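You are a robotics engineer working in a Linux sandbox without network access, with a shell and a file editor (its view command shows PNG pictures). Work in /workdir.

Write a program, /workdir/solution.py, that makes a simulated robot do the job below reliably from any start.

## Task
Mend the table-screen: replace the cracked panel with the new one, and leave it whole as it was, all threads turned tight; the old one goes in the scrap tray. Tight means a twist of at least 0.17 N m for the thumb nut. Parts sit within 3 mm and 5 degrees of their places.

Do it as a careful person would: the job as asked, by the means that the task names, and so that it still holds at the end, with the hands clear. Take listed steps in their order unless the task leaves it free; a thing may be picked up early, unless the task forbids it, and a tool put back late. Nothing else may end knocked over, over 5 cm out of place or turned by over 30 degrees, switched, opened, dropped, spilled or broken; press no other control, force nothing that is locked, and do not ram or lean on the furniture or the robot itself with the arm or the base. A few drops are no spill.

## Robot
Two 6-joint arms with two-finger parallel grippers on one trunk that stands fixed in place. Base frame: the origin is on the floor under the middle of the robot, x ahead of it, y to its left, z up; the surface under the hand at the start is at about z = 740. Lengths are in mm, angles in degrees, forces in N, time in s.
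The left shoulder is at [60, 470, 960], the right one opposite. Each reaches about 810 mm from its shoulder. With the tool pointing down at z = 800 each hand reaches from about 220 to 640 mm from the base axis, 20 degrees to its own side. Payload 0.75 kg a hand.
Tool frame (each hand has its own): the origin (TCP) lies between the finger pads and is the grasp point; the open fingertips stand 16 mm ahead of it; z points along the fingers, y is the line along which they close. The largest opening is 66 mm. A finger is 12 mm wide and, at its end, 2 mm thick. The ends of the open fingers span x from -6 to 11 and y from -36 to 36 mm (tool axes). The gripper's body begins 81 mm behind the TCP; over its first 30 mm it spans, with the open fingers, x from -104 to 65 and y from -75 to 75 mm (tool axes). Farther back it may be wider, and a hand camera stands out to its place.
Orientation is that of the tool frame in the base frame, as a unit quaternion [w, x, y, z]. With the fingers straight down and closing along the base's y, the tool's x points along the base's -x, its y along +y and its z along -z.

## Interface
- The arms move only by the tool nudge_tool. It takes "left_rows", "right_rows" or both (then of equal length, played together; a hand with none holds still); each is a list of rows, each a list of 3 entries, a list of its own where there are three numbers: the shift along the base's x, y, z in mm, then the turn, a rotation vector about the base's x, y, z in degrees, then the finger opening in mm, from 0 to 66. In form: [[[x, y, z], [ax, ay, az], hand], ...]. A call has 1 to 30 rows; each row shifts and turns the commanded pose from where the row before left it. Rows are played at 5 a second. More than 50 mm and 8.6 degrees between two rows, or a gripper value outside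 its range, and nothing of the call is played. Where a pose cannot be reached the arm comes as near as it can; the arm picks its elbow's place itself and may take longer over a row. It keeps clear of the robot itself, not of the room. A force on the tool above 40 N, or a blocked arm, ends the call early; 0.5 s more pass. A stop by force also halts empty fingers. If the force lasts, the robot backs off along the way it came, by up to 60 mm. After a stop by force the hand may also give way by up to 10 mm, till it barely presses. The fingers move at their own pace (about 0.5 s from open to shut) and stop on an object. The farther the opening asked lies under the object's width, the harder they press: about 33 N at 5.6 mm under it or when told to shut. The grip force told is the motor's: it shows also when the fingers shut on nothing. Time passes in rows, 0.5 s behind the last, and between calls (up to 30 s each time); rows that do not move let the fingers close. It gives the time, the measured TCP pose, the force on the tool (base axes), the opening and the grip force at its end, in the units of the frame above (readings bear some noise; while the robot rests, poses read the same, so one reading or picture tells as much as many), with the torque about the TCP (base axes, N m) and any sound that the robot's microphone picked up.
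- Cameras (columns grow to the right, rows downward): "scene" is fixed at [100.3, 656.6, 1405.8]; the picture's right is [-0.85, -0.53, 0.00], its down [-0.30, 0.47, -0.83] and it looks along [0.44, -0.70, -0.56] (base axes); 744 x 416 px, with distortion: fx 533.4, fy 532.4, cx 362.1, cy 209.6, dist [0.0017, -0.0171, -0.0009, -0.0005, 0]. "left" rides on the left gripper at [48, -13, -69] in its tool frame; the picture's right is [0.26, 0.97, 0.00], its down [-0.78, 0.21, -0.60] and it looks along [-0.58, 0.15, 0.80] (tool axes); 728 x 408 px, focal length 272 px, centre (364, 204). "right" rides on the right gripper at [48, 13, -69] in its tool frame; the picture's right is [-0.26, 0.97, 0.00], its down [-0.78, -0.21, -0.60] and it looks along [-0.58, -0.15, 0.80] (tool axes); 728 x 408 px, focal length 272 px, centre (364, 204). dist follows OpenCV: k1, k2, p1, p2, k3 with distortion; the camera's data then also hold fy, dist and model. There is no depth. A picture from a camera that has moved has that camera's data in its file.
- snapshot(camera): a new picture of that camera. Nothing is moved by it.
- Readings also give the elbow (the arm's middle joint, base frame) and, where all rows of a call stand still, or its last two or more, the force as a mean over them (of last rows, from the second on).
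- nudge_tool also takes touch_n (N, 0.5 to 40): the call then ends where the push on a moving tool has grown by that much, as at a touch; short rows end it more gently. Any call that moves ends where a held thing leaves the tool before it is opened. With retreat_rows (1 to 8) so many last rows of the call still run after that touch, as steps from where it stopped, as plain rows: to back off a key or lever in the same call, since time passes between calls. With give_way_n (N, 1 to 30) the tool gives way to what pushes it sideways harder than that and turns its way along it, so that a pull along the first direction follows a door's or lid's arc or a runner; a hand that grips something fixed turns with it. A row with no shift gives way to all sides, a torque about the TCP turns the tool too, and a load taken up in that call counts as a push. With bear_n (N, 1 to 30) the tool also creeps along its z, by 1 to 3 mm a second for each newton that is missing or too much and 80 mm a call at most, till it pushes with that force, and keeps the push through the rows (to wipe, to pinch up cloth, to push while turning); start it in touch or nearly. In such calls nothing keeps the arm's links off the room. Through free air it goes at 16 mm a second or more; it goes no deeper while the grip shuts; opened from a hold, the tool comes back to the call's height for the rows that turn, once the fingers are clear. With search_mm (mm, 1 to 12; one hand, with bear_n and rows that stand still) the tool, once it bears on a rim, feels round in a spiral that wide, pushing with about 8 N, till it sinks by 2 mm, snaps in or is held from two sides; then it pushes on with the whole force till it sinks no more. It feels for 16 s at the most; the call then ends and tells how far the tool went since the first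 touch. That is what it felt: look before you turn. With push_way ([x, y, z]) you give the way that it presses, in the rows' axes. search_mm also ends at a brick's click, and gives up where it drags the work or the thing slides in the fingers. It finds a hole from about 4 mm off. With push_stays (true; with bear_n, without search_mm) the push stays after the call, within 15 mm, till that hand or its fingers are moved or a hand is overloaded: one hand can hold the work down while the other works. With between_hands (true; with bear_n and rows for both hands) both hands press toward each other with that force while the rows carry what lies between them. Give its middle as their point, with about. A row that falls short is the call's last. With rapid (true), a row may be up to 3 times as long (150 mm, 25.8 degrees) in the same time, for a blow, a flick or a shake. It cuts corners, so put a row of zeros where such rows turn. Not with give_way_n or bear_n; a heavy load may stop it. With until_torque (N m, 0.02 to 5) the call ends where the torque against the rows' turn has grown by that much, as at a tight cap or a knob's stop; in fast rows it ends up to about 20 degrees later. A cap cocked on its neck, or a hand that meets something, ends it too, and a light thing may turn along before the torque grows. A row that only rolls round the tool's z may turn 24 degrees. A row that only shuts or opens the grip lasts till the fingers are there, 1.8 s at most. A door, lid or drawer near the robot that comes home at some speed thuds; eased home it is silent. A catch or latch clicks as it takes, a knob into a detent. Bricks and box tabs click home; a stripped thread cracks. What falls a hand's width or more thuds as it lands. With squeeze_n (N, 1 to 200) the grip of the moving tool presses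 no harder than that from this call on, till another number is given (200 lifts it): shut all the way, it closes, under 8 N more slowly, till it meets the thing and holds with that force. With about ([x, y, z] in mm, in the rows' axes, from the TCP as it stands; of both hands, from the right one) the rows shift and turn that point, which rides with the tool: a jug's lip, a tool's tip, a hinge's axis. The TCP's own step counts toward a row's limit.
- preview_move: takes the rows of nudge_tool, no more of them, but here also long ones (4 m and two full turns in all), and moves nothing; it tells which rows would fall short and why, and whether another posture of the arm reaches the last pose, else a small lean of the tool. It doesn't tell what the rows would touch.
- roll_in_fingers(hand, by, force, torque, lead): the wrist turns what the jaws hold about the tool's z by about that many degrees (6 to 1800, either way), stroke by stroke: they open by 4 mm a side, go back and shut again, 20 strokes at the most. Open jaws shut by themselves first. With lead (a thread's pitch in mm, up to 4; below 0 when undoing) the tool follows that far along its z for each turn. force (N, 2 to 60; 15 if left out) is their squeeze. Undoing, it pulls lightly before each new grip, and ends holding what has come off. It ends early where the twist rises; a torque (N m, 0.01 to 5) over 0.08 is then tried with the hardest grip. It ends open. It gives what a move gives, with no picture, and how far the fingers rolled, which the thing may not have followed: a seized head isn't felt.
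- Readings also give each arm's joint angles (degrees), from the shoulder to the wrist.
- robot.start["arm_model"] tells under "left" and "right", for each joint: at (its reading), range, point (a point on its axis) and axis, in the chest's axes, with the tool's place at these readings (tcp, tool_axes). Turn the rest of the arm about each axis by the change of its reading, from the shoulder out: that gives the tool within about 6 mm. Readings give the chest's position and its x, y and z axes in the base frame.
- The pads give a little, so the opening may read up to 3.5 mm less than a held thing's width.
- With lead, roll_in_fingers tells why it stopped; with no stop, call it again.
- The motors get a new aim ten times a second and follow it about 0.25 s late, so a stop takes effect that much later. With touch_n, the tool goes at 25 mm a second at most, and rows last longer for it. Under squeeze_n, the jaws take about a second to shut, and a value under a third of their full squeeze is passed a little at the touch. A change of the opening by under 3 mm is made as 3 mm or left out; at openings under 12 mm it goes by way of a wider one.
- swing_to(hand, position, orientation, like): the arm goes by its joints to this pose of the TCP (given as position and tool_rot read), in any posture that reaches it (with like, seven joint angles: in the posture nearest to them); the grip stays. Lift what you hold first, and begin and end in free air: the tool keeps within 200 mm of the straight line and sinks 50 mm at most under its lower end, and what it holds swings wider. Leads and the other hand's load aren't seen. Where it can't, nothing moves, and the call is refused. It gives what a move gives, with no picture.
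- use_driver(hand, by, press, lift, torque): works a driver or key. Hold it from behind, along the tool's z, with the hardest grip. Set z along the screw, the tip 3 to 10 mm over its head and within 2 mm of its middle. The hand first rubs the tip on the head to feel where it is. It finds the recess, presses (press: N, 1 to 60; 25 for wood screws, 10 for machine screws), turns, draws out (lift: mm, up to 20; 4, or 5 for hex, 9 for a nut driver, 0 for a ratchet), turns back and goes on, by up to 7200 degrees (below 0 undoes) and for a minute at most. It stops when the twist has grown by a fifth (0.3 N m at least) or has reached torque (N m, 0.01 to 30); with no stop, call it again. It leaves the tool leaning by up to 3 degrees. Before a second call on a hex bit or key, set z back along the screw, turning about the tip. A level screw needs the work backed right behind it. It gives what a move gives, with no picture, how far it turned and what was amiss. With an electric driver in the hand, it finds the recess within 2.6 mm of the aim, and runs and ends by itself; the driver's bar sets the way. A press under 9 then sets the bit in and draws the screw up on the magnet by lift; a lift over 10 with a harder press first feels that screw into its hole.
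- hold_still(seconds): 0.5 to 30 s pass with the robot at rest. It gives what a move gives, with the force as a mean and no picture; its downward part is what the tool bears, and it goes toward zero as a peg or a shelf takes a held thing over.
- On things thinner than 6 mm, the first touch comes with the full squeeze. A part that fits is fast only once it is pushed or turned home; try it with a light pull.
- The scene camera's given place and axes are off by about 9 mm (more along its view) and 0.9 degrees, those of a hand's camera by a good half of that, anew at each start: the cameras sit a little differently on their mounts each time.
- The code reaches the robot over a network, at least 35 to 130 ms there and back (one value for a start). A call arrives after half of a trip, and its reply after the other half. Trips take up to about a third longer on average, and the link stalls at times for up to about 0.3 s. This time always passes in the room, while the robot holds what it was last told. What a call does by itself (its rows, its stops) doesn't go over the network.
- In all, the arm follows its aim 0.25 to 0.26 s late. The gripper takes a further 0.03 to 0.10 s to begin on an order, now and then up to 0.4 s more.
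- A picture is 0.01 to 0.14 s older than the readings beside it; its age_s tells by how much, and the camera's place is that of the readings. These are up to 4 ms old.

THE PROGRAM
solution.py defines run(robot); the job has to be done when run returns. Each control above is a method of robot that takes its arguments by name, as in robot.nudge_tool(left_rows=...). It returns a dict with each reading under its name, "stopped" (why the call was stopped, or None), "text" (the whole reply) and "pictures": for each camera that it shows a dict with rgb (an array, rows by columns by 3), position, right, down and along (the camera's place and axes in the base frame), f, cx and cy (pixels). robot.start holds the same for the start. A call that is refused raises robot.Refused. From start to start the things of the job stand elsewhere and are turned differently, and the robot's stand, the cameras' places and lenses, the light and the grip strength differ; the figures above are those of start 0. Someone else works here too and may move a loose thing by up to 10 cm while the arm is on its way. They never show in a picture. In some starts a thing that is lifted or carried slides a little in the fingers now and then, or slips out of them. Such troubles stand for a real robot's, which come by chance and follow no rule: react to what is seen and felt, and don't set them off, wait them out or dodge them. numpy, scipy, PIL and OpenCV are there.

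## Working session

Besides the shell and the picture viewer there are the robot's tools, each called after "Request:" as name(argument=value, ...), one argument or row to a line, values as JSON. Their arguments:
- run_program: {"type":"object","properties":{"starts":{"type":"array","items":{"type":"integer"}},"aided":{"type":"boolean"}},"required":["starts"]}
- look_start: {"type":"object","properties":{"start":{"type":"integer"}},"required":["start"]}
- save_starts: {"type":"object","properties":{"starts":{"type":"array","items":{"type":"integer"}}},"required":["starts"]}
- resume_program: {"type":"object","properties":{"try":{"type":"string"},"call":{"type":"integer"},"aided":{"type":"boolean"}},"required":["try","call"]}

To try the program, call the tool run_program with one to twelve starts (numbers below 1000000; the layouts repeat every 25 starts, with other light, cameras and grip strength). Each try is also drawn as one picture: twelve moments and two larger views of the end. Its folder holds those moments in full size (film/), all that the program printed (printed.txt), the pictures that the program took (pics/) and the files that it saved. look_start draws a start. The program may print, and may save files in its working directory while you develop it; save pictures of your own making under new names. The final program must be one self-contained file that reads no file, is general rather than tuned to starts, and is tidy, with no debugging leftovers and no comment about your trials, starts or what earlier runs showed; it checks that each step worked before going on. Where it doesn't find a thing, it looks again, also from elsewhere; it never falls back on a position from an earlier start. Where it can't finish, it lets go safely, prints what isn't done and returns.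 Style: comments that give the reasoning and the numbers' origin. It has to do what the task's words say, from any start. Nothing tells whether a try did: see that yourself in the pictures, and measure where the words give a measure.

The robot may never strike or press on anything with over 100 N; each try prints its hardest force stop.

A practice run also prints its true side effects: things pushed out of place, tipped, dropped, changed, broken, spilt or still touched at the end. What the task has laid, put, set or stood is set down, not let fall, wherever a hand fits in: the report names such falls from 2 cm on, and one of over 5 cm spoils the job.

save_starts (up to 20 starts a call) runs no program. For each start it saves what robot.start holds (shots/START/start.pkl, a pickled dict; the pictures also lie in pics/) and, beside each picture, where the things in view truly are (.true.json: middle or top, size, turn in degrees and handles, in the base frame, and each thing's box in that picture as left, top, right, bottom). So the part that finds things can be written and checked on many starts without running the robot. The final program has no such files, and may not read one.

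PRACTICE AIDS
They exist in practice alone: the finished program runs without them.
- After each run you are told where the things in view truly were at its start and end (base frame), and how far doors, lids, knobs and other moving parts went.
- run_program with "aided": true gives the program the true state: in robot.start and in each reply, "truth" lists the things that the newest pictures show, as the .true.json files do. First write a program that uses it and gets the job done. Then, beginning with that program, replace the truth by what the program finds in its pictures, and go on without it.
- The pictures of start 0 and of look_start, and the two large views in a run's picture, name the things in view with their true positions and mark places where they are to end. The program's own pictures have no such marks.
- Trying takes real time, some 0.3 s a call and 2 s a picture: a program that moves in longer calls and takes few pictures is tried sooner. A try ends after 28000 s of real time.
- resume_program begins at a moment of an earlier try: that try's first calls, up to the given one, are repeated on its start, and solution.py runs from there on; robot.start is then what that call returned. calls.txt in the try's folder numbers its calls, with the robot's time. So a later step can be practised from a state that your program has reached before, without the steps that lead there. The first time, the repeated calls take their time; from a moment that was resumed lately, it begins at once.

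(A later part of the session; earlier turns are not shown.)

View /workdir/runs/058_start402/film.png

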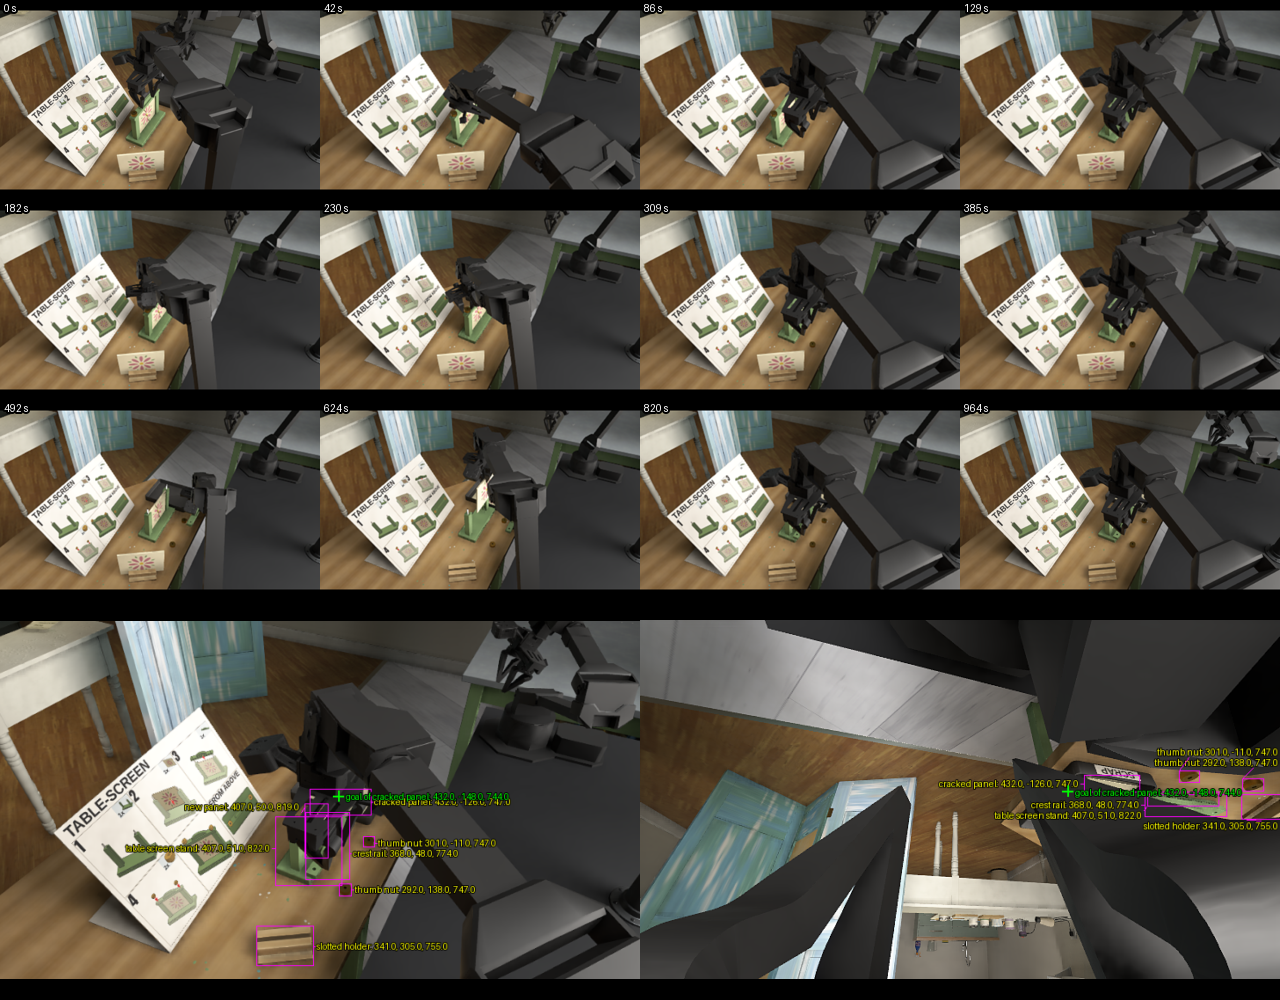

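```bash
cd /workdir && cat src/f_work.py
```

```text
# ---------------------------------------------------------------------------------------------
# Looking, travelling, picking and placing
# ---------------------------------------------------------------------------------------------
def eye_pose(camera, target, heading, pitch, distance):
    """The tool's pose that has the target 20 degrees over the picture's middle, clear of the fingers."""
    sight = turn(UP * heading) @ turn([0, pitch, 0])
    axes = sight @ turn([0, -20, 0]) @ np.array([[0, 0, 1], [1, 0, 0], [0, 1, 0]])
    return pose(target - distance * sight[:, 0], axes) @ inv(camera.mount)


def room(tool, load, obstacles, spare=0):
    """The least gap round a hand's solids (tool frame) at this pose, the table included, which it may touch."""
    moving = [(prism, tool @ frame) for prism, frame in load]
    lowest = min(apply(frame, prism.corners)[:, 2].min() for prism, frame in moving)
    return min(clearance(moving, obstacles) - spare, lowest - TABLE + 2)


def hand(opening):
    return [(prism, np.eye(4)) for prism in gripper_shape(round(opening))]


def table_grid(middle, half, step=10.0):
    """Places on the table round a point, as far as the arms can reach."""
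    x, y = np.meshgrid(*(np.arange(m - h, m + h + 1, step) for m, h in zip(middle, half)))
    return np.c_[x.ravel(), y.ravel(), np.full(x.size, TABLE)][x.ravel() < 650]


class Worker:
    """The two arms among the things."""

    def __init__(self, robot, things):
        self.arms = [Arm(robot, "left"), Arm(robot, "right")]
        self.scene = Scene(robot, self.arms, things)

    def other(self, arm):
        return self.arms[arm is self.arms[0]]

    def held(self, arm):
        return next((thing for thing in self.scene.things if thing.parent is arm), None)

    def by_nearness(self, point):
        return sorted(self.arms, key=lambda arm: norm(arm.shoulder - point))

    # -- travelling --

    def load(self, arm):
        things = [thing for thing in self.scene.things if thing.rides_on(arm)]
        to_tool = inv(arm.world())
        return hand(arm.width) + [(prism, to_tool @ frame) for prism, frame in self.scene.solids(things)]

    def obstacles(self, arm, *but):
        things = [thing for thing in self.scene.things if not any(map(thing.rides_on, (arm, *but)))]
        return self.scene.solids(things, [self.other(arm)]) + [(PLATFORM, np.eye(4))]

    @staticmethod
    def home(arm):
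        """High up on the arm's own side, out of the other arm's way."""
        return pose((240, 330 * arm.side, 1080), DOWN)

    @staticmethod
    def raised(arm, tool, by):
        """The pose so much higher, drawn toward the shoulder as far as the reach demands."""
        tool = shifted(tool, UP * by)
        for _ in range(20):
            if arm.stretch(tool) > REACH:
                inward = (arm.shoulder - tool[:3, 3]) * [1, 1, 0]
                tool = shifted(tool, 10 * inward / norm(inward))
        return tool

    def route(self, arm, goal, spare=25.0):
        """A path to the goal that keeps so far from everything (less only over its ends), or None."""
        here, load, obstacles = arm.world(), self.load(arm), self.obstacles(arm)
        ends = [(tool[:3, 3], min(room(tool, load, obstacles), spare) - 3) for tool in (here, goal)]

        def clear(q):
            tool = arm.tool_at(q)
            need = min(spare, *(gap + 0.15 * norm((tool[:3, 3] - place) * [1, 1, 0.1]) for place, gap in ends))
            return room(tool, load, obstacles) >= need

        def exits(tool):
            """Ways out of a tight spot: up, or first toward the robot, or first back along the fingers."""
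            starts = [[], [shifted(tool, (-50, 0, 0))], [tool @ pose(-UP * 50)]]
            ways = [start + [self.raised(arm, (start or [tool])[0], by)] * (by > 0)
                    for start in starts for by in (0, 60, 170)]
            ways = [[arm.posture(stop) for stop in way] for way in ways]
            return [way for way in ways if all(q is not None for q in way)]

        def length(stops):
            return sum(15 + norm((b - a) * [1, 1, 1, 0.3, 0.3, 0.1]) for a, b in zip([arm.q] + stops, stops))

        end = arm.posture(goal)
        if end is None:
            return None
        ways = [out + middle + over[::-1] + [end] for out in exits(here) for over in exits(goal)
                for middle in ([], [arm.posture(self.home(arm))])]
        legs = {}
        for stops in sorted(ways, key=length):
            path = [arm.q]
            for start, stop in zip([arm.q] + stops, stops):
                key = (*start, *stop)
                if key not in legs:
                    leg = arm.joint_path(start, stop)
                    free = all(clear(q) and clear((q + last) / 2) for q, last in zip(leg, [start] + leg))
                    legs[key] = leg if free else None
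                if legs[key] is None:
                    break
                path += legs[key]
            else:
                return path[1:]
        return None

    def travel(self, arm, goal):
        path = self.route(arm, goal) or self.route(arm, goal, 8)
        if path is None:
            raise Trouble(f"the {arm.name} arm has no free way to {np.round(goal[:3, 3])}")
        arm.follow(path)

    def retire(self, arm):
        if norm(between(arm.world(), self.home(arm))) > 30:
            self.travel(arm, self.home(arm))

    # -- looking --

    def face(self, arm, target, heading=0.0, pitch=52.0, distance=340.0, keep_out=(), thing=None):
        """Take the hand to where it sees the target as nearly like this as it can. False if nowhere.

        The robot's platform may not hide it, nor may other things if it is a thing itself.
        """
        load, obstacles = self.load(arm), self.obstacles(arm) + list(keep_out)
        others = self.scene.solids([other for other in self.scene.things
                                    if thing and not other.rides_on(thing) and other.shape[0].paint != NOTHING])
        others.append((PLATFORM, np.eye(4)))
        changes = product((0, 15, -15, 30, -30, 50, -50, 75, -75), (0, 10, -10, 22), (0, 50, -50, 110))
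        for change in sorted(changes, key=lambda c: norm(np.divide(c, (25, 12, 60)))):
            tool = eye_pose(arm.camera, target, *np.add((heading, pitch, distance), change))
            eye = inv(tool @ arm.camera.mount)
            rays = apply(eye, target + 15 * np.r_[np.eye(3), -np.eye(3)[:2]])
            if (arm.stretch(tool) < REACH and room(tool, load, obstacles) > 35
                    and first_hit([(prism, eye @ frame) for prism, frame in others], rays)[0].min() > 0.92
                    and arm.posture(tool) is not None):
                path = self.route(arm, tool)
                if path is not None:
                    arm.follow(path)
                    return True
        return False

    @staticmethod
    def good_side(thing):
        """The heading from which to look at a thing: a thin plate shows best from 45 degrees.

        A fallen rail isn't looked at from its end, where the crest's end may pass for the bar's.
        """
        yaw = wrap(yaw_of(thing.world()), 180)
        if thing.fallen and thing.lies is RAIL_LIES:
            return yaw - np.clip(yaw, -45, 45)
        return wrap(yaw + 45, 90) if thing.breadth < 5 else 0.0

    def spot(self, arm, thing, near=None):
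        """Seek a thing on the table from where the hand is. Gives its likely place and if it is sure."""
        shot = self.scene.shoot(arm)
        places = table_grid((420, 0), (220, 650), 14) if near is None else table_grid(near[:2], (140, 140))
        where, area, shown = self.scene.guess(arm, shot, thing, places)
        if area < 60:
            return None, False
        where = self.scene.shelved(arm, thing, where)
        lies = [np.eye(4)] if not thing.fallen else NUT_LIES[1::3] if thing.lies is NUT_LIES else thing.lies
        found = shown > 0.85 and any(self.scene.confirm(arm, shot, thing, where @ lie) for lie in lies)
        if found:
            self.scene.note_table(arm, shot)
        return apply(thing.world() if found else where, thing.middle), found

    def search(self, thing):
        """Find a thing on the table: where it is thought to be, and else along the whole table."""
        hint, aims = None, []
        if thing.placed():
            hint, heading = apply(thing.world(), thing.middle), self.good_side(thing)
            aims = [(hint, wrap(heading + more, 135)) for more in (0, 45, -45)]
        aims += [(np.array([400, y, TABLE + 50]), 0) for y in (0, 250, -250, 450, -450)]
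        aims += [(np.array([270, y, TABLE]), 0) for y in (0, 300, -300)]  # those views miss the front edge
        for count, (target, heading) in enumerate(aims):
            arms = sorted(self.by_nearness(target), key=lambda arm: self.held(arm) is not None)
            near = hint if count == 0 else None
            # What is glimpsed at a picture's border, or edge-on, is then looked at squarely.
            for _ in range(3):
                arm = next((arm for arm in arms if self.make_way(arm)
                            and self.face(arm, target, heading, thing=None if near is None else thing)), None)
                if arm is None:
                    break
                near, found = self.spot(arm, thing, near)
                if found and norm(near - target) < 90 and not thing.edge_on(arm):
                    return arm
                heading = self.good_side(thing) if found else wrap(heading + 40, 135)
                if near is None:
                    break
                target = near
        thing.fallen = bool(thing.lies)
        raise Trouble(f"the {thing.name} is nowhere to be seen")

    def make_way(self, arm):
        """Send the other arm home, if it is free to go."""
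        if self.held(self.other(arm)) is None:
            self.retire(self.other(arm))
        return True

    def see(self, arm, *things):
        """Look at these things and at all that they stand on. Raises Trouble if they aren't there."""
        roots = list(dict.fromkeys(thing.root() for thing in things))
        if self.scene.look(arm, *roots):
            return
        for root in roots:
            self.scene.unsettle(root, 8, 6)
        if not self.scene.look(arm, *roots):
            raise Trouble(f"the {' or the '.join(root.name for root in roots)} isn't seen where it should be")

    def locate(self, arm, thing, distance=300.0):
        """Make sure of where a thing is, with this arm if it can, as someone may have moved it."""
        root = thing.root()
        self.make_way(arm)
        if root.placed():
            self.scene.unsettle(root, 3, 2)
            if (self.face(arm, apply(root.world(), root.middle), self.good_side(root), distance=distance, thing=root)
                    and self.scene.look(arm, root)):
                self.scene.note_table(arm, self.scene.shot)
                return
        self.search(root)
        self.make_way(arm)

    def study(self, thing, distance):
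        """See from close by and from three sides how a fallen thing lies."""
        scene, marks, views = self.scene, 0, 0
        lies = [upright(0, 0, 0, yaw_of(thing.world())) @ lie for lie in thing.lies]
        for heading, pitch in ((-45, 50), (45, 50), (0, 65)):
            target = apply(thing.world(), thing.middle)
            for arm in self.by_nearness(target):
                if self.make_way(arm) and self.face(arm, target, heading, pitch, distance, thing=thing):
                    shot = scene.shoot(arm)
                    more, poses = scene.rate_lies(arm, shot, thing, lies)
                    # A shaded face may spoil a view, so one close fit counts more than several loose ones.
                    marks, views = marks + more ** 4, views + 1
                    scene.put(thing, None, poses[marks.argmax()], [0.01] * 6)
                    scene.unsettle(thing, 3, 5)
                    scene.fit(arm, shot, [thing])
                    log('lie', marks.argmax(), np.sort(marks)[-4:], np.argsort(marks)[-4:], short(thing.world()), truth('thumb nut' if 'nut' in thing.name else 'crest rail'))
                    break
        if np.max(marks) <= SURE ** 4 * views:
            self.search(thing)
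            raise Trouble(f"the {thing.name} isn't seen well enough to tell how it lies")

    # -- picking and placing --

    def reach_round(self, arm, thing, grip, opening, heights):
        """Bring the open fingers down round a thing, looking at it from each of these heights."""
        self.make_way(arm)
        arm.grip(opening)
        for count, height in enumerate(heights):
            goal = thing.world() @ grip @ pose(-UP * height)
            if count == 0:
                self.travel(arm, goal)
            else:
                arm.line(goal, 60)
            self.scene.unsettle(thing.root(), 2, 1)
            self.see(arm, thing)
        arm.line(thing.world() @ grip, 40)
        arm.settle(thing.world() @ grip, 1.0)

    def clasp(self, arm, thing, width, force=200):
        """Shut the fingers on a thing, which reads up to 3.5 mm thinner than it is."""
        arm.grip(0, force)
        if not np.min(width) - 4.5 < arm.width < np.max(width) + 2:
            raise Trouble(f"the fingers shut to {arm.width} mm on the {thing.name}")

    def take(self, arm, thing, grip):
        """From now on, reckon the pose of a thing in the fingers from the hand's."""
        self.scene.hand_over(thing, arm, [1, 1, 1, 1, 1, 1])
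        # The pads centre the thing between them and turn it square to themselves.
        twist = turn_of(thing.pose[:3, :3] @ grip[:3, :3]) * [0, 1, 0]
        thing.pose = pose(apply(thing.pose, grip[:3, 3]) * [1, 0, 1], turn(twist)) @ inv(grip)

    def bring(self, arm, where):
        """The tool's pose that has the held thing there."""
        return where @ inv(self.held(arm).pose)

    def rise(self, arm, by, speed=80.0):
        arm.line(shifted(arm.world(), UP * by), speed, learn=self.held(arm) is None)

    @staticmethod
    def back_off(arm, by):
        arm.line(arm.world() @ pose(-UP * by), 80)

    def bare_gap(self):
        """For each cell of the table's map, the way to the nearest one that isn't known to be bare."""
        return 10 * cv2.distanceTransform(np.uint8(self.scene.bare > 0.5), cv2.DIST_L2, 5) - 5

    def on_bare(self, gaps, points):
        cell = (points[..., :2] - self.scene.cells[0, 0, :2]) / 10
        return map_coordinates(gaps, np.moveaxis(cell, -1, 0), order=1)
```

```bash
cd /workdir && cat src/e_scene.py
```

```text
# ---------------------------------------------------------------------------------------------
# What is where: one Kalman filter over both arms' errors and the poses of all things
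# ---------------------------------------------------------------------------------------------
# How far the joints' readings are off (the wrist's most), and what a constant offset leaves
# unexplained at the tool from one posture to the next. Both were measured with the cameras.
OFFSET_DOUBT = [1.5, 1.2, 1.5, 3.5, 3.0, 3.5]
SLACK_DOUBT = [0.3, 0.3, 0.25, 0.9, 0.9, 0.9]
# Things that are in place show 0.7 to 1.0 of their outline, misplaced ones under 0.5. A nut on the
# table may show less, as its shadow has its colour, but nothing else there could pass for it.
SURE, SURE_OF_NUT = 0.6, 0.45


def on_table(shift, yaw):
    """Doubt about a thing that stands upright on the table."""
    return [0.1, 0.1, yaw, shift, shift, 0.3]


class Thing:
    """A rigid thing. Its pose is kept in the frame of what bears it: table, hand or stand."""

    def __init__(self, name, shape, rest=None, yaws=range(0, 180, 9), lies=()):
        self.name, self.shape = name, shape
        self.rest = np.eye(4) if rest is None else rest  # its pose on the table, but for place and turn
        self.yaws = yaws                                 # the turns that look different
        self.lies = lies                                 # how it may come to rest after a fall
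        corners = np.concatenate([prism.corners for prism in shape])
        self.middle = (corners.min(0) + corners.max(0)) / 2
        self.breadth = np.ptp(corners, axis=0)[:2].min() / 2
        self.parent, self.pose = None, None
        self.fallen = False  # it may lie any way up, or is held so that it first has to be set down
        self.shelves = []    # low things on which it may come to lie

    def world(self):
        return self.pose if self.parent is None else self.parent.world() @ self.pose

    def lowest(self):
        return min(apply(self.world(), prism.corners)[:, 2].min() for prism in self.shape)

    def placed(self):
        return self.pose is not None and (not isinstance(self.parent, Thing) or self.parent.placed())

    def root(self):
        """The thing that rests on the table or in a hand and bears this one, or this one itself."""
        return self.parent.root() if isinstance(self.parent, Thing) else self

    def edge_on(self, arm):
        """If this is a plate, and the arm's camera is within 12 degrees of its plane."""
        sight = (inv(self.world()) @ arm.world() @ arm.camera.mount)[:3, 3] - self.middle
        return self.breadth < 5 and abs(sight[0]) < 0.2 * norm(sight)

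    def rides_on(self, other):
        return other in (self, self.parent) or (isinstance(self.parent, Thing) and self.parent.rides_on(other))


class Scene:
    def __init__(self, robot, arms, things):
        self.robot, self.arms, self.things = robot, arms, things
        self.slot = {arm: 12 * k for k, arm in enumerate(arms)}
        self.slot.update({thing: 12 * len(arms) + 6 * k for k, thing in enumerate(things)})
        self.cov = np.diag(np.square((OFFSET_DOUBT + SLACK_DOUBT) * len(arms) + [1.0] * 6 * len(things)))
        self.random = np.random.default_rng(0)
        self.cells = np.stack(np.meshgrid(np.arange(150, 700, 10.0), np.arange(-700, 800, 10.0), TABLE,
                                          indexing="ij"), -1)[:, :, 0]
        self.bare = np.zeros(self.cells.shape[:2], np.float32)  # where bare table has been seen
        self.shot, self.shares = None, {}  # the last look, and how much of each thing's outline it showed

    def group(self, thing):
        """The thing, and all that rides on it."""
        return [thing] + [other for other in self.things if other is not thing and other.rides_on(thing)]

    def put(self, thing, parent, where, doubt):
        """Start a thing's pose anew, in its parent's frame."""
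        block = slice(self.slot[thing], self.slot[thing] + 6)
        self.cov[block], self.cov[:, block] = 0, 0
        thing.parent, thing.pose = parent, where
        self.loosen(thing, doubt)

    def hand_over(self, thing, parent, doubt):
        where = thing.world()
        self.put(thing, parent, where if parent is None else inv(parent.world()) @ where, doubt)

    def loosen(self, thing, doubt, frame=None):
        """A thing may have moved by about so much, in its own axes or in those of this frame."""
        block = slice(self.slot[thing], self.slot[thing] + 6)
        axes = np.eye(6) if frame is None else carry(inv(thing.world()) @ frame)
        self.cov[block, block] += axes @ np.diag(np.square(doubt)) @ axes.T

    def unsettle(self, thing, shift, spin):
        """A thing may have slid by about so much: on the table, or else between the finger pads."""
        if thing.parent in self.arms and thing.world()[2, 3] > TABLE + 8:
            self.loosen(thing, [spin / 5, spin, spin / 5, shift, shift / 8, shift], thing.parent.world())
        else:
            self.loosen(thing, on_table(shift, spin), pose(thing.world()[:3, 3]))

    def age(self):
        """The farther an arm has moved, the less its last picture says about its slack."""
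        for arm in self.arms:
            kept = np.exp(-arm.travel / 40)
            block = slice(self.slot[arm] + 6, self.slot[arm] + 12)
            self.cov[block] *= kept
            self.cov[:, block] *= kept
            self.cov[block, block] += (1 - kept ** 2) * np.diag(np.square(SLACK_DOUBT))
            arm.slack = twisted(np.eye(4), kept * between(np.eye(4), arm.slack))
            arm.travel = 0.0

    def sway(self, frame):
        """The twist (base frame) of an arm's tool or a thing for each entry of the state."""
        if frame is None:
            return np.zeros((6, len(self.cov)))
        at, where = self.slot[frame], frame.world()
        if isinstance(frame, Thing):
            out = self.sway(frame.parent)
            out[:, at:at + 6] = carry(where)
        else:
            out = self.sway(None)
            tool, slopes = frame.forward(frame.q + frame.offsets)
            out[:, at:at + 6] = carry(pose(tool[:3, 3])) @ slopes
            out[:, at + 6:at + 12] = carry(where)
        return out

    def state(self):
        return ([(arm.offsets, arm.slack) for arm in self.arms], [thing.pose for thing in self.things])

    def set_state(self, state, change):
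        for arm, (offsets, slack) in zip(self.arms, state[0]):
            at = self.slot[arm]
            arm.offsets, arm.slack = offsets + change[at:at + 6], twisted(slack, change[at + 6:at + 12])
        for thing, where in zip(self.things, state[1]):
            at = self.slot[thing]
            thing.pose = None if where is None else twisted(where, change[at:at + 6])

    def shoot(self, arm):
        picture = self.robot.snapshot(camera=arm.name)["pictures"][arm.name]
        return Shot(arm.camera, picture["rgb"], arm.width)

    def outline(self, arm, shot, things):
        """The outline of these things in the picture, and for each of its points the thing."""
        eye = inv(arm.world() @ arm.camera.mount)
        owners, solids = [], []
        for thing in self.things:
            if thing.placed() and thing.shape[0].paint != NOTHING:
                frame = eye @ thing.world()
                shape, (before, beside, _) = thing.shape, inv(frame)[:3, 3]
                if thing.edge_on(arm):
                    shape = PANEL_FROM_ABOVE if abs(beside) < PANEL_HALF + 20 else shape
                elif thing.breadth < 5 and thing in things and thing.root() is thing:
                    shape = shape + FLOWERS[np.sign(before)]
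                owners += [thing] * len(shape)
                solids += [(prism, frame) for prism in shape]
        wanted = [k for k, thing in enumerate(owners) if thing in things and solids[k][0].trust]
        for other in self.arms:
            if other is not arm:
                solids += [(prism, eye @ other.world()) for prism in gripper_shape(round(other.width))]
        outline = Outline(shot, solids, wanted)
        return outline, np.array([things.index(owners[k]) for k in outline.solid], int)

    def relative(self, arm, thing):
        """The thing's twist as the arm's camera sees it, for each entry of the state."""
        return carry(inv(arm.world() @ arm.camera.mount)) @ (self.sway(thing) - self.sway(arm))

    def seek(self, arm, shot, thing, things, near):
        """The change of state that lays a thing's outline best on its paint, within the doubt."""
        outline, _ = self.outline(arm, shot, [other for other in things if other.rides_on(thing)])
        if len(outline.points) < 5:
            return np.zeros(len(self.cov))
        pick = np.linspace(0, len(outline.points) - 1, min(120, len(outline.points))).astype(int)
        points, normals, paints = outline.points[pick], outline.normals[pick], outline.paint[pick]
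        weight = (outline.sign * outline.weight)[pick] / outline.weight[pick].sum()
        middle = pose(points.mean(0))
        view = carry(inv(middle)) @ self.relative(arm, thing)
        doubt = view @ self.cov @ view.T + 1e-6 * np.eye(6)
        slope = arm.camera.slope(points, normals) @ carry(middle)
        best, spread = np.zeros(6), 1.5 * doubt
        if near:
            # The thing lies on its paint already; just its depth and its turn are still open.
            spread = inv(inv(spread) + np.diag(1 / np.array([8, 8, 8, 12, 12, 30.0]) ** 2))
        for _ in range(6):
            # Candidates are drawn closer and closer round the best, on less and less blur.
            blur = np.sqrt(np.mean(((slope @ spread) * slope).sum(1)))
            if blur < 1.2:
                break
            twists = self.random.multivariate_normal(best, spread, 2500)
            moved = np.einsum("kij,nj->kni", turn(twists[:, :3]), points - middle[:3, 3])
            pixels = arm.camera.pixel(moved + middle[:3, 3] + twists[:, None, 3:])
            score = -0.004 * ((twists @ inv(doubt)) * twists).sum(1)
            width = np.clip(blur / 6, 1.0, 4.0)
            for paint in np.unique(paints):
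                soft, these = cv2.GaussianBlur(shot.paint[paint], (0, 0), width), paints == paint
                at, way = pixels[:, these], (1.5 + width) * normals[these]
                score += (sample(soft, at - way) - sample(soft, at + way)) * shot.free(at, 0) @ weight[these]
            top = twists[np.argsort(-score)[:25]]
            best, spread = top[:3].mean(0), 0.7 * np.cov(top.T) + 0.05 * spread
        return self.cov @ view.T @ np.linalg.solve(doubt, best)

    def refine(self, arm, shot, things, start, change):
        """Draw the outlines onto the picture's edges, beginning with this change of the state.

        Gives a mark, the change, what the picture adds to the knowledge of the state (None if it
        doesn't bear the things out) and the share of each thing's outline that it shows.
        """
        known = inv(self.cov)
        for reach in (6, 4, 2.5, 2, 2):
            self.set_state(start, change)
            outline, owner = self.outline(arm, shot, things)
            if not len(owner):
                return -np.inf, change, None, dict.fromkeys(things, 0.0)
            way, found = shot.find_edges(outline, reach)
            slope = arm.camera.slope(outline.points, outline.normals)
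            rows = np.zeros((len(way), len(change)))
            for k, thing in enumerate(things):
                rows[owner == k] = slope[owner == k] @ self.relative(arm, thing)
            step = np.zeros(len(change))
            for _ in range(3):
                # Edges are found to 0.2 px, but errors of the shapes are common to many points,
                # so each counts as 0.7 px; and points far off the fit count less and less.
                miss = way - rows @ step
                trust = found * outline.weight / 0.7 ** 2 / (1 + (3 * miss / reach) ** 2)
                gained = rows.T @ (rows * trust[:, None])
                step = np.linalg.solve(known + gained, rows.T @ (trust * way) - known @ change)
            change = change + step
        weight = outline.weight
        borne = weight * found * (np.abs(way - rows @ step) < 1.2)
        # Less than about 25 px of outline says too little to call a thing found.
        share = borne.sum() / max(weight.sum(), 5)
        fits = share > (SURE_OF_NUT if all(thing.shape[0].paint == BRASS for thing in things) else SURE)
        for root in {thing.root() for thing in things}:
            own = np.array([thing.root() is root for thing in things])[owner]
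            fits &= borne[own].sum() + 3 > (weight[own].sum() + 3) / 2
            if root.parent is None:
                # A rail that was pushed along its length still fits but for its ends.
                ways = slope[own, 3:] @ (inv(arm.world() @ arm.camera.mount) @ root.world())[:3, :3]
                ways = np.square(ways[:, :2] / norm(ways, axis=1, keepdims=True))
                fits &= (borne[own] @ ways + 1 > (weight[own] @ ways + 1) / 3).all()
        shares = {thing: borne[owner == k].sum() / max(weight[owner == k].sum(), 5) for k, thing in enumerate(things)}
        DEV.setdefault('cands', {})[id(shares)] = share, {thing: weight[owner == k].sum() for k, thing in enumerate(things)}, np.sqrt(change @ known @ change)  # DEV
        return share - 0.002 * change @ known @ change, change, gained if fits else None, shares

    def fit(self, arm, shot, things, near=False):
        """Fit the things' outlines to a picture. If it doesn't bear them out, nothing is changed."""
        self.age()
        start, sought = self.state(), np.zeros(len(self.cov))
        for thing in things:
            if thing.root() is thing:
                sought += self.seek(arm, shot, thing, things, near)
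                self.set_state(start, sought)
        # Paint alone may mislead, so the poses as they were thought to be get their chance too.
        _, change, gained, self.shares = max(
            (self.refine(arm, shot, things, start, change) for change in (sought, 0 * sought)), key=lambda fit: fit[0])
        self.share, self.seen, self.surprise = DEV.pop('cands', {}).get(id(self.shares), (0, self.shares, 0))  # DEV
        if gained is None:
            self.set_state(start, 0 * change)
            return False
        self.set_state(start, change)
        cov = inv(inv(self.cov) + gained)
        self.cov = (cov + cov.T) / 2
        return True

    def look(self, arm, *things):
        """Take a picture and fit these things, with all that rides on them. True if they fit."""
        self.shot = self.shoot(arm)
        return self.fit(arm, self.shot, [other for thing in things for other in self.group(thing)])

    def covered(self, arm, shot, things):
        """The pixels behind the hand's own fingers, the other gripper or one of these things."""
        eye, mask = inv(arm.world() @ arm.camera.mount), shot.mask.copy()
        for prism, frame in self.solids(things, [other for other in self.arms if other is not arm]):
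            points = apply(eye @ frame, np.r_[prism.corners, prism.points])
            points = points[points[:, 2] > 15]
            if len(points) > 2:
                cv2.fillConvexPoly(mask, cv2.convexHull(np.int32(arm.camera.pixel(points))), 1)
        return cv2.dilate(mask, np.ones((5, 5), np.uint8))

    def note_table(self, arm, shot):
        """Enter into the map where the picture shows bare table, and where something else."""
        points = apply(inv(arm.world() @ arm.camera.mount), self.cells)
        pixels = arm.camera.pixel(points)
        seen = shot.free(pixels) & (points[..., 2] > 20) & (norm(points, axis=2) < 650)
        seen &= sample(self.covered(arm, shot, self.things), pixels) == 0
        # The median wipes out specks of paint, which are up to 8 mm wide.
        wood = cv2.medianBlur(np.uint8(255 * shot.paint[WOOD]), 13) / 255
        self.bare[seen] = sample(wood, pixels)[seen]

    def guess(self, arm, shot, thing, places):
        """Try a thing at all these places on the table: where do its paints agree best?

        Gives the pose, the area that agrees (pixels) and the share of it that is in view there.
        """
        eye = inv(arm.world() @ arm.camera.mount)
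        places = places[np.abs(arm.camera.pixel(apply(eye, places)) / arm.camera.size - 0.5).max(1) < 0.6]
        places = places[places[:, 0] > TABLE_FRONT + max(part.breadth for part in self.group(thing))]
        if not len(places):
            return None, 0.0, 0.0
        before = thing.parent, thing.pose
        thing.parent, thing.pose = None, thing.rest
        group = self.group(thing)
        patches = [(prism.paint, *prism.patches(self.random), frame)
                   for prism, frame in self.solids(group) if prism.trust]
        thing.parent, thing.pose = before
        points = np.concatenate([apply(frame, at) for _, at, _, frame in patches])
        areas = np.concatenate([area @ frame[:3, :3].T for _, _, area, frame in patches])
        paints = np.concatenate([[paint] * len(at) for paint, at, _, _ in patches])
        # A pixel counts for its own paint, and against where it has none of the group's paints.
        alien = 1 - np.max([shot.paint[paint] for paint in set(paints)], 0)
        free = 1 - self.covered(arm, shot, [])
        free[[0, -1]], free[:, [0, -1]] = 0, 0
        others = [other for other in self.things if other not in group + thing.shelves]
        open_to_it = free * (1 - self.covered(arm, shot, others))
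        maps = np.zeros((OTHER,) + free.shape, np.float32)
        for paint in set(paints):
            maps[paint] = cv2.GaussianBlur(shot.paint[paint] - alien, (0, 0), 2) * open_to_it
        if points[:, 2].max() < 35:
            # Round a low thing its paint has to end, or else any wide dark patch would do as the tray.
            angles = np.arange(40) * 9 * RAD
            ring = np.c_[np.cos(angles), np.sin(angles), 0 * angles]
            ring *= (np.abs(points).max(0) * 1.2 + 8) / np.abs(ring).max(1, keepdims=True)
            points, paints = np.r_[points, ring], np.r_[paints, [NOTHING] * len(ring)]
            areas = np.r_[areas, np.tile(UP * np.maximum(areas[:, 2], 0).sum() / len(ring), (len(ring), 1))]
            maps[NOTHING] = cv2.GaussianBlur(alien - 1, (0, 0), 2) * free
        origins, best = apply(eye, places), (None, 0.0, 0.0)
        for yaw in thing.yaws:
            axes = eye[:3, :3] @ turn(UP * yaw)
            at = np.float32(origins[:, None] + points @ axes.T)
            size = np.maximum(-(at * (areas @ axes.T)).sum(2), 0) / np.maximum(at[..., 2], 50) ** 3
            column, row = np.int32(np.clip(arm.camera.pixel(at) + 0.5, 0, arm.camera.size - 1)).T
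            scores = (maps[paints[:, None], row, column] * size.T).sum(0) * arm.camera.f ** 2
            if thing.breadth < 5:
                # Walls and floors may have a panel's colour too, but they have no flower.
                flowers = origins[:, None] + apply(thing.rest, BLOOM) @ axes.T
                scores *= 0.1 + 0.9 * ramp(shot.petals(flowers), 0.02, 0.15)
            k = scores.argmax()
            if scores[k] > best[1]:
                best = (upright(*places[k], yaw) @ thing.rest, scores[k],
                        np.average(free[row[:, k], column[:, k]], weights=size[k] * (paints != NOTHING)))
        return best

    def shelved(self, arm, thing, where):
        """A thing that seems to lie in or behind a low one lies on it, so much nearer to the camera."""
        eye, middle = inv(arm.world() @ arm.camera.mount), apply(where, thing.middle)
        solids = [(prism, eye @ shifted(frame, UP * thing.middle[2])) for prism, frame in self.solids(thing.shelves)]
        depth = min(1.0, first_hit(solids, apply(eye, [middle]))[0][0])
        return shifted(where, (1 - depth) * (inv(eye)[:3, 3] - middle))

    def rate_lies(self, arm, shot, thing, lies):
        """How well a picture bears out each way in which a thing may lie there, and the poses that fit best."""
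        self.age()
        place, marks, poses = (*apply(thing.world(), thing.middle)[:2], thing.lowest()), [], []
        circle = turn(np.outer(range(0, 360, 30), UP))[:, 0]
        for lie in lies:
            self.put(thing, None, shifted(lie, place), [0.01] * 6)
            self.unsettle(thing, 5, 6)
            start = self.state()
            marks.append(self.refine(arm, shot, [thing], start, self.seek(arm, shot, thing, [thing], False))[0])
            poses.append(thing.pose)
            if thing.lies is NUT_LIES:
                # Upright or upside down, the outline is just the head's; but the dark bore is elsewhere.
                view = inv(arm.world() @ arm.camera.mount) @ thing.pose
                facing = -view[:3, 2] @ view[:3, 3] / norm(view[:3, 3])
                view = view @ pose(UP * NUT_HIGH * (facing > 0))
                inner, outer = (sample(shot.rgb.sum(2), arm.camera.pixel(apply(view, radius * circle))).mean() + 10
                                for radius in (1.7, 4.5))
                marks[-1] += 0.25 * np.clip(np.log(outer / inner), 0, 1.5) * (abs(facing) > 0.4)
            self.set_state(start, np.zeros(len(self.cov)))
        log('  lies', np.array(marks))
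        return np.maximum(marks, 0), poses

    def confirm(self, arm, shot, thing, where):
        """Fit a thing that was guessed to rest there on the table. True if it does."""
        self.age()
        parent, state, cov = thing.parent, self.state(), self.cov.copy()
        self.put(thing, None, where, [0.01] * 6)
        self.unsettle(thing, 30, 10)
        if self.fit(arm, shot, self.group(thing), near=True):
            flower = apply(inv(arm.world() @ arm.camera.mount) @ thing.world(), BLOOM)
            if thing.breadth > 5 or shot.petals(flower) > 0.05:
                return True
        thing.parent, self.cov = parent, cov
        self.set_state(state, np.zeros(len(cov)))
        return False

    def solids(self, things, arms=()):
        """All prisms of these things and grippers, each with its pose."""
        out = [(prism, thing.world()) for thing in things if thing.placed() for prism in thing.shape]
        return out + [(prism, arm.world()) for arm in arms for prism in gripper_shape(round(arm.width))]


def clearance(moving, fixed, enough=40.0):
    """About the least gap between two sets of solids; below 0 where they meet."""
    least = enough
    if not fixed:
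        return least
    middles = np.array([apply(frame, prism.middle) for prism, frame in fixed])
    radii = np.array([prism.radius for prism, _ in fixed])
    for prism, frame in moving:
        apart = norm(middles - apply(frame, prism.middle), axis=1) - radii - prism.radius
        for k in np.flatnonzero(apart < least):
            other, other_frame = fixed[k]
            relative = inv(other_frame) @ frame
            # One face of the other prism with all corners well beyond it settles the matter.
            if (apply(relative, prism.corners) @ other.normals.T - other.levels).min(0).max() < least:
                least = min(least, other.gap(apply(relative, prism.points)).min(),
                            prism.gap(apply(inv(relative), other.points)).min())
    return least
```

```bash
cd /workdir && cat src/b_shapes.py
```

```text
# ---------------------------------------------------------------------------------------------
# Shapes. Each thing is a few convex prisms, sized from close pictures of it.
# ---------------------------------------------------------------------------------------------
NOTHING, GREEN, CREAM, BRASS, BLACK, WOOD, OTHER, STRIPE, PINK = range(9)

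TABLE = 740.0
TABLE_FRONT = 210.0  # the robot's own stand reaches about this far
STUD_Y = 88.0       # the studs stand this far either side of the screen's middle
BASE_TOP = 20.0     # heights above the table: the foot of the panel,
POST_TOP = 140.0    # the posts' ends, on which the rail lies,
RAIL_TOP = 152.0    # the rail's top, on which the nuts bear,
STUD_TOP = 165.0    # and the tips of the studs
NUT_HIGH = 15.0
PANEL_HALF, PANEL_HIGH = 80.5, 118.0
HOLDER_FLOOR = 8.0  # the new panel stands this high in its holder
TRAY_FLOOR, TRAY_RIM = 4.0, 30.0


class Prism:
    """A convex outline drawn out along one axis, with sample points on its edges and faces."""

    def __init__(self, outline, span, paint, axis=2, trust=1.0):
        outline = np.asarray(outline, float)
        following = np.roll(outline, -1, 0)
        if np.sum(outline[:, 0] * following[:, 1] - outline[:, 1] * following[:, 0]) < 0:
            outline = outline[::-1]
        n = len(outline)
        side = np.roll(outline, -1, 0) - outline
        outward = np.c_[side[:, 1], -side[:, 0]] / norm(side, axis=1)[:, None]
        low, high = sorted(span)
        self.corners = np.roll(np.r_[np.c_[outline, np.full(n, low)],
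                                     np.c_[outline, np.full(n, high)]], axis + 1, 1)
        self.normals = np.roll(np.r_[np.c_[outward, np.zeros(n)], [[0, 0, -1], [0, 0, 1]]],
                               axis + 1, 1)
        self.levels = np.r_[(outward * outline).sum(1), -low, high]
        self.paint, self.trust = paint, trust
        self.middle = self.corners.mean(0)
        self.radius = norm(self.corners - self.middle, axis=1).max()
        # An edge is two corners and the two faces that meet in it; it gets a point every 4 mm.
        i = np.arange(n)
        j = (i + 1) % n
        edges = np.r_[np.c_[i, j, i, np.full(n, n)], np.c_[i + n, j + n, i, np.full(n, n + 1)],
                      np.c_[j, j + n, i, j]]
        points, steps, faces = [], [], []
        for a, b, *pair in edges:
            along = self.corners[b] - self.corners[a]
            count = max(1, round(norm(along) / 4))
            points += [self.corners[a] + along * (k + 0.5) / count for k in range(count)]
            steps += [along / count] * count
            faces += [pair] * count
        self.points, self.steps, self.faces = np.array(points), np.array(steps), np.array(faces)

    def patches(self, random):
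        """Random points on the faces, about one to 150 mm2, and their normals times their areas."""
        n = len(self.corners) // 2
        i = np.arange(n)
        j = (i + 1) % n
        triangles = np.r_[np.c_[i, j, j + n, i], np.c_[i, i + n, j + n, i],
                          np.c_[0 * i, i, j, 0 * i + n], np.c_[0 * i + n, i + n, j + n, 0 * i + n + 1]]
        corners = self.corners[triangles[:, :3]]
        areas = norm(np.cross(corners[:, 1] - corners[:, 0], corners[:, 2] - corners[:, 0]), axis=1) / 2
        count = int(np.clip(areas.sum() / 150, 40, 250))
        pick = np.searchsorted(np.cumsum(areas), (np.arange(count) + 0.5) / count * areas.sum())
        points = np.einsum("nk,nkd->nd", random.dirichlet([1, 1, 1], count), corners[pick])
        return points, self.normals[triangles[pick, 3]] * areas.sum() / count

    def gap(self, points):
        """How far points (in the prism's frame) lie outside; never more than the true gap."""
        return (points @ self.normals.T - self.levels).max(-1)


def box(x, y, z, paint, trust=1.0):
    return Prism([(x[0], y[0]), (x[1], y[0]), (x[1], y[1]), (x[0], y[1])], z, paint, 2, trust)


def disc(y, radius, z, paint, trust=1.0, sides=32):
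    angle = np.arange(sides) * 2 * np.pi / sides
    return Prism(np.c_[radius * np.cos(angle), y + radius * np.sin(angle)], z, paint, 2, trust)


def stand_shape():
    # The base's edges are rounded and its long sides are beaded, so its outline counts less.
    parts = [box((-40.1, 40.1), (-108.9, 108.9), (3, 17), GREEN, 0.4),
             box((-37, 37), (-106, 106), (0, BASE_TOP), GREEN, 0),
             box((-42, 42), (-105, 105), (7, 13), OTHER, 0)]
    height = (BASE_TOP, POST_TOP)
    for side in (1, -1):
        cheek = (side * 73.3, side * 81.5)
        parts += [box((-10.7, 10.7), (side * 81.5, side * 97.7), height, GREEN),
                  box((-10.7, -3.6), cheek, height, GREEN), box((3.6, 10.7), cheek, height, GREEN),
                  disc(side * STUD_Y, 3, (POST_TOP, STUD_TOP), OTHER, 0, 8)]
    return parts


def rail_shape():
    angle = np.linspace(0, np.pi, 17)
    crest = np.c_[48 * np.cos(angle), 12 + 16.8 * np.sin(angle)]
    return [box((-11.8, 11.8), (-103.8, 103.8), (0.1, 11.9), GREEN),
            Prism(crest, (-5.2, 5.2), GREEN, 0, 0.4)]


HEAD = np.array([0, 0, 9.75])  # the middle of a nut's head


def nut_shape():
    # The twelve-sided head, 25 mm over its corners, is taken as round; a collar lies under it.
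    return [disc(0, 12.2, (4.5, NUT_HIGH), BRASS), disc(0, 7.9, (0, 4.5), BRASS, 0.5, 16)]


def resting(shape, axes):
    """The pose of a shape that is turned so and lies on the plane z = 0, over the origin."""
    corners = np.concatenate([prism.corners for prism in shape]) @ axes.T
    return pose((*-(corners.min(0) + corners.max(0))[:2] / 2, -corners[:, 2].min()), axes)


# A nut comes to rest upright, upside down, on the rim of its head, or on both collar and rim.
NUT_LIES = [resting(nut_shape(), turn(UP * yaw) @ turn([0, tilt, 0]))
            for tilt, yaw in [(0, 0), (180, 0), *product((90, 46), range(0, 360, 20))]]
# So does the rail, with its bar for the head and its crest for the collar.
RAIL_LIES = [resting(rail_shape(), turn([0, tilt, 0])) for tilt in (0, 90, -90, 112, -112, 180)]


def panel_shape():
    return [box((-3, 3), (-PANEL_HALF, PANEL_HALF), (0, PANEL_HIGH), CREAM)]


def flower_shape(side):
    """The eight petals painted on one face of a panel. They tell it from the leaflet's paper."""
    half = np.array([(11.6, 0.7), (18, 3.5), (24, 5.2), (31, 6.0), (37, 5.5), (42, 3.8), (45, 1.2)])
    petal = np.r_[half, half[::-1] * [1, -1]]
    return [Prism(petal @ turn(UP * angle)[:2, :2] + [0, PANEL_HIGH / 2], (side * 3, side * 3.02), PINK, 0, 0.25)
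            for angle in range(0, 360, 45)]


FLOWERS = {side: flower_shape(side) for side in (1, -1)}
BLOOM = np.array([(0, y, PANEL_HIGH / 2 + z) for y, z in product(range(-40, 41, 8), repeat=2)
                  if 12 < np.hypot(y, z) < 42])  # points all over the flower
# Seen from right above, a panel's face may look like the table or like the panel's top; only the
# top's other edge is sure to show.
PANEL_FROM_ABOVE = [box((-3, 3), (-PANEL_HALF, PANEL_HALF), (PANEL_HIGH - 0.2, PANEL_HIGH), STRIPE),
                    box((-2.9, 2.9), (0.1 - PANEL_HALF, PANEL_HALF - 0.1), (0, PANEL_HIGH - 0.2), OTHER, 0)]


def holder_shape():
    """The slotted holder, in the frame of the panel that stands in it."""
    return [box((-35, 35), (-50, 50), (-HOLDER_FLOOR, 0), WOOD, 0),
            box((-20, 20), (-50, 50), (0, 30 - HOLDER_FLOOR), WOOD, 0)]


def tray_shape():
    """220 x 170 mm, long side along x, with rounded corners."""
    outline = [(sx * x, sy * y) for sx, sy, order in ((1, 1, 1), (-1, 1, -1), (-1, -1, 1), (1, -1, -1))
               for x, y in ((110, 74), (107, 82), (99, 85))[::order]]
    walls = [box((-98, 98), (side * 81, side * 84.5), (1, TRAY_RIM - 0.5), BLACK, 0) for side in (1, -1)]
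    walls += [box((side * 106, side * 109.5), (-73, 73), (1, TRAY_RIM - 0.5), BLACK, 0) for side in (1, -1)]
    return [Prism(outline, (0, TRAY_RIM), BLACK, 2, 0.3)] + walls


def leaflet_shape():
    """The room that is left to the leaflet, which leans back behind the screen (screen's frame)."""
    return [Prism([(0, 60), (280, 208), (280, 260), (0, 260)], (-150, 330), NOTHING, 1, 0)]


PLATFORM = box((0, 160), (-400, 400), (780, 880), OTHER, 0)  # the front of what bears the arms
# The robot itself keeps these points of a hand beyond x = 176 or over z = 838, as its readings go.
# That matches what preview_move tells near the platform to about 3 mm.
GUARDED = np.r_[box((-22, 62), (-78, 78), (-150, -76), OTHER).points,
                Prism([(-39, 16), (39, 16), (71, -76), (-71, -76)], (-25, 30), OTHER, 0).points]

GRIPPER_BODY = [box((-104, 65), (-75, 75), (-111, -81), OTHER, 0),  # with its wrist and its camera
                box((-104, 80), (-80, 80), (-150, -111), OTHER, 0),
                box((-50, 50), (-50, 50), (-240, -150), OTHER, 0),
                box((30, 75), (-40, 40), (-81, -58), OTHER, 0)]


@lru_cache
def gripper_shape(opening):
    """A gripper with its fingers so far open, in its tool frame."""
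    parts = list(GRIPPER_BODY)
    for side in (1, -1):
        inner = side * opening / 2
        parts += [Prism([(16, -2), (16, 9), (0, 12), (0, -8)], (inner, inner + side * 9), OTHER, 1, 0),
                  Prism([(0, -8), (0, 12), (-27, 18), (-27, -17)], (inner, inner + side * 21), OTHER, 1, 0),
                  Prism([(-27, -17), (-27, 18), (-42, 24), (-81, 24), (-81, -35)],
                        (inner + side * 3, inner + side * 45), OTHER, 1, 0)]
    return parts
```

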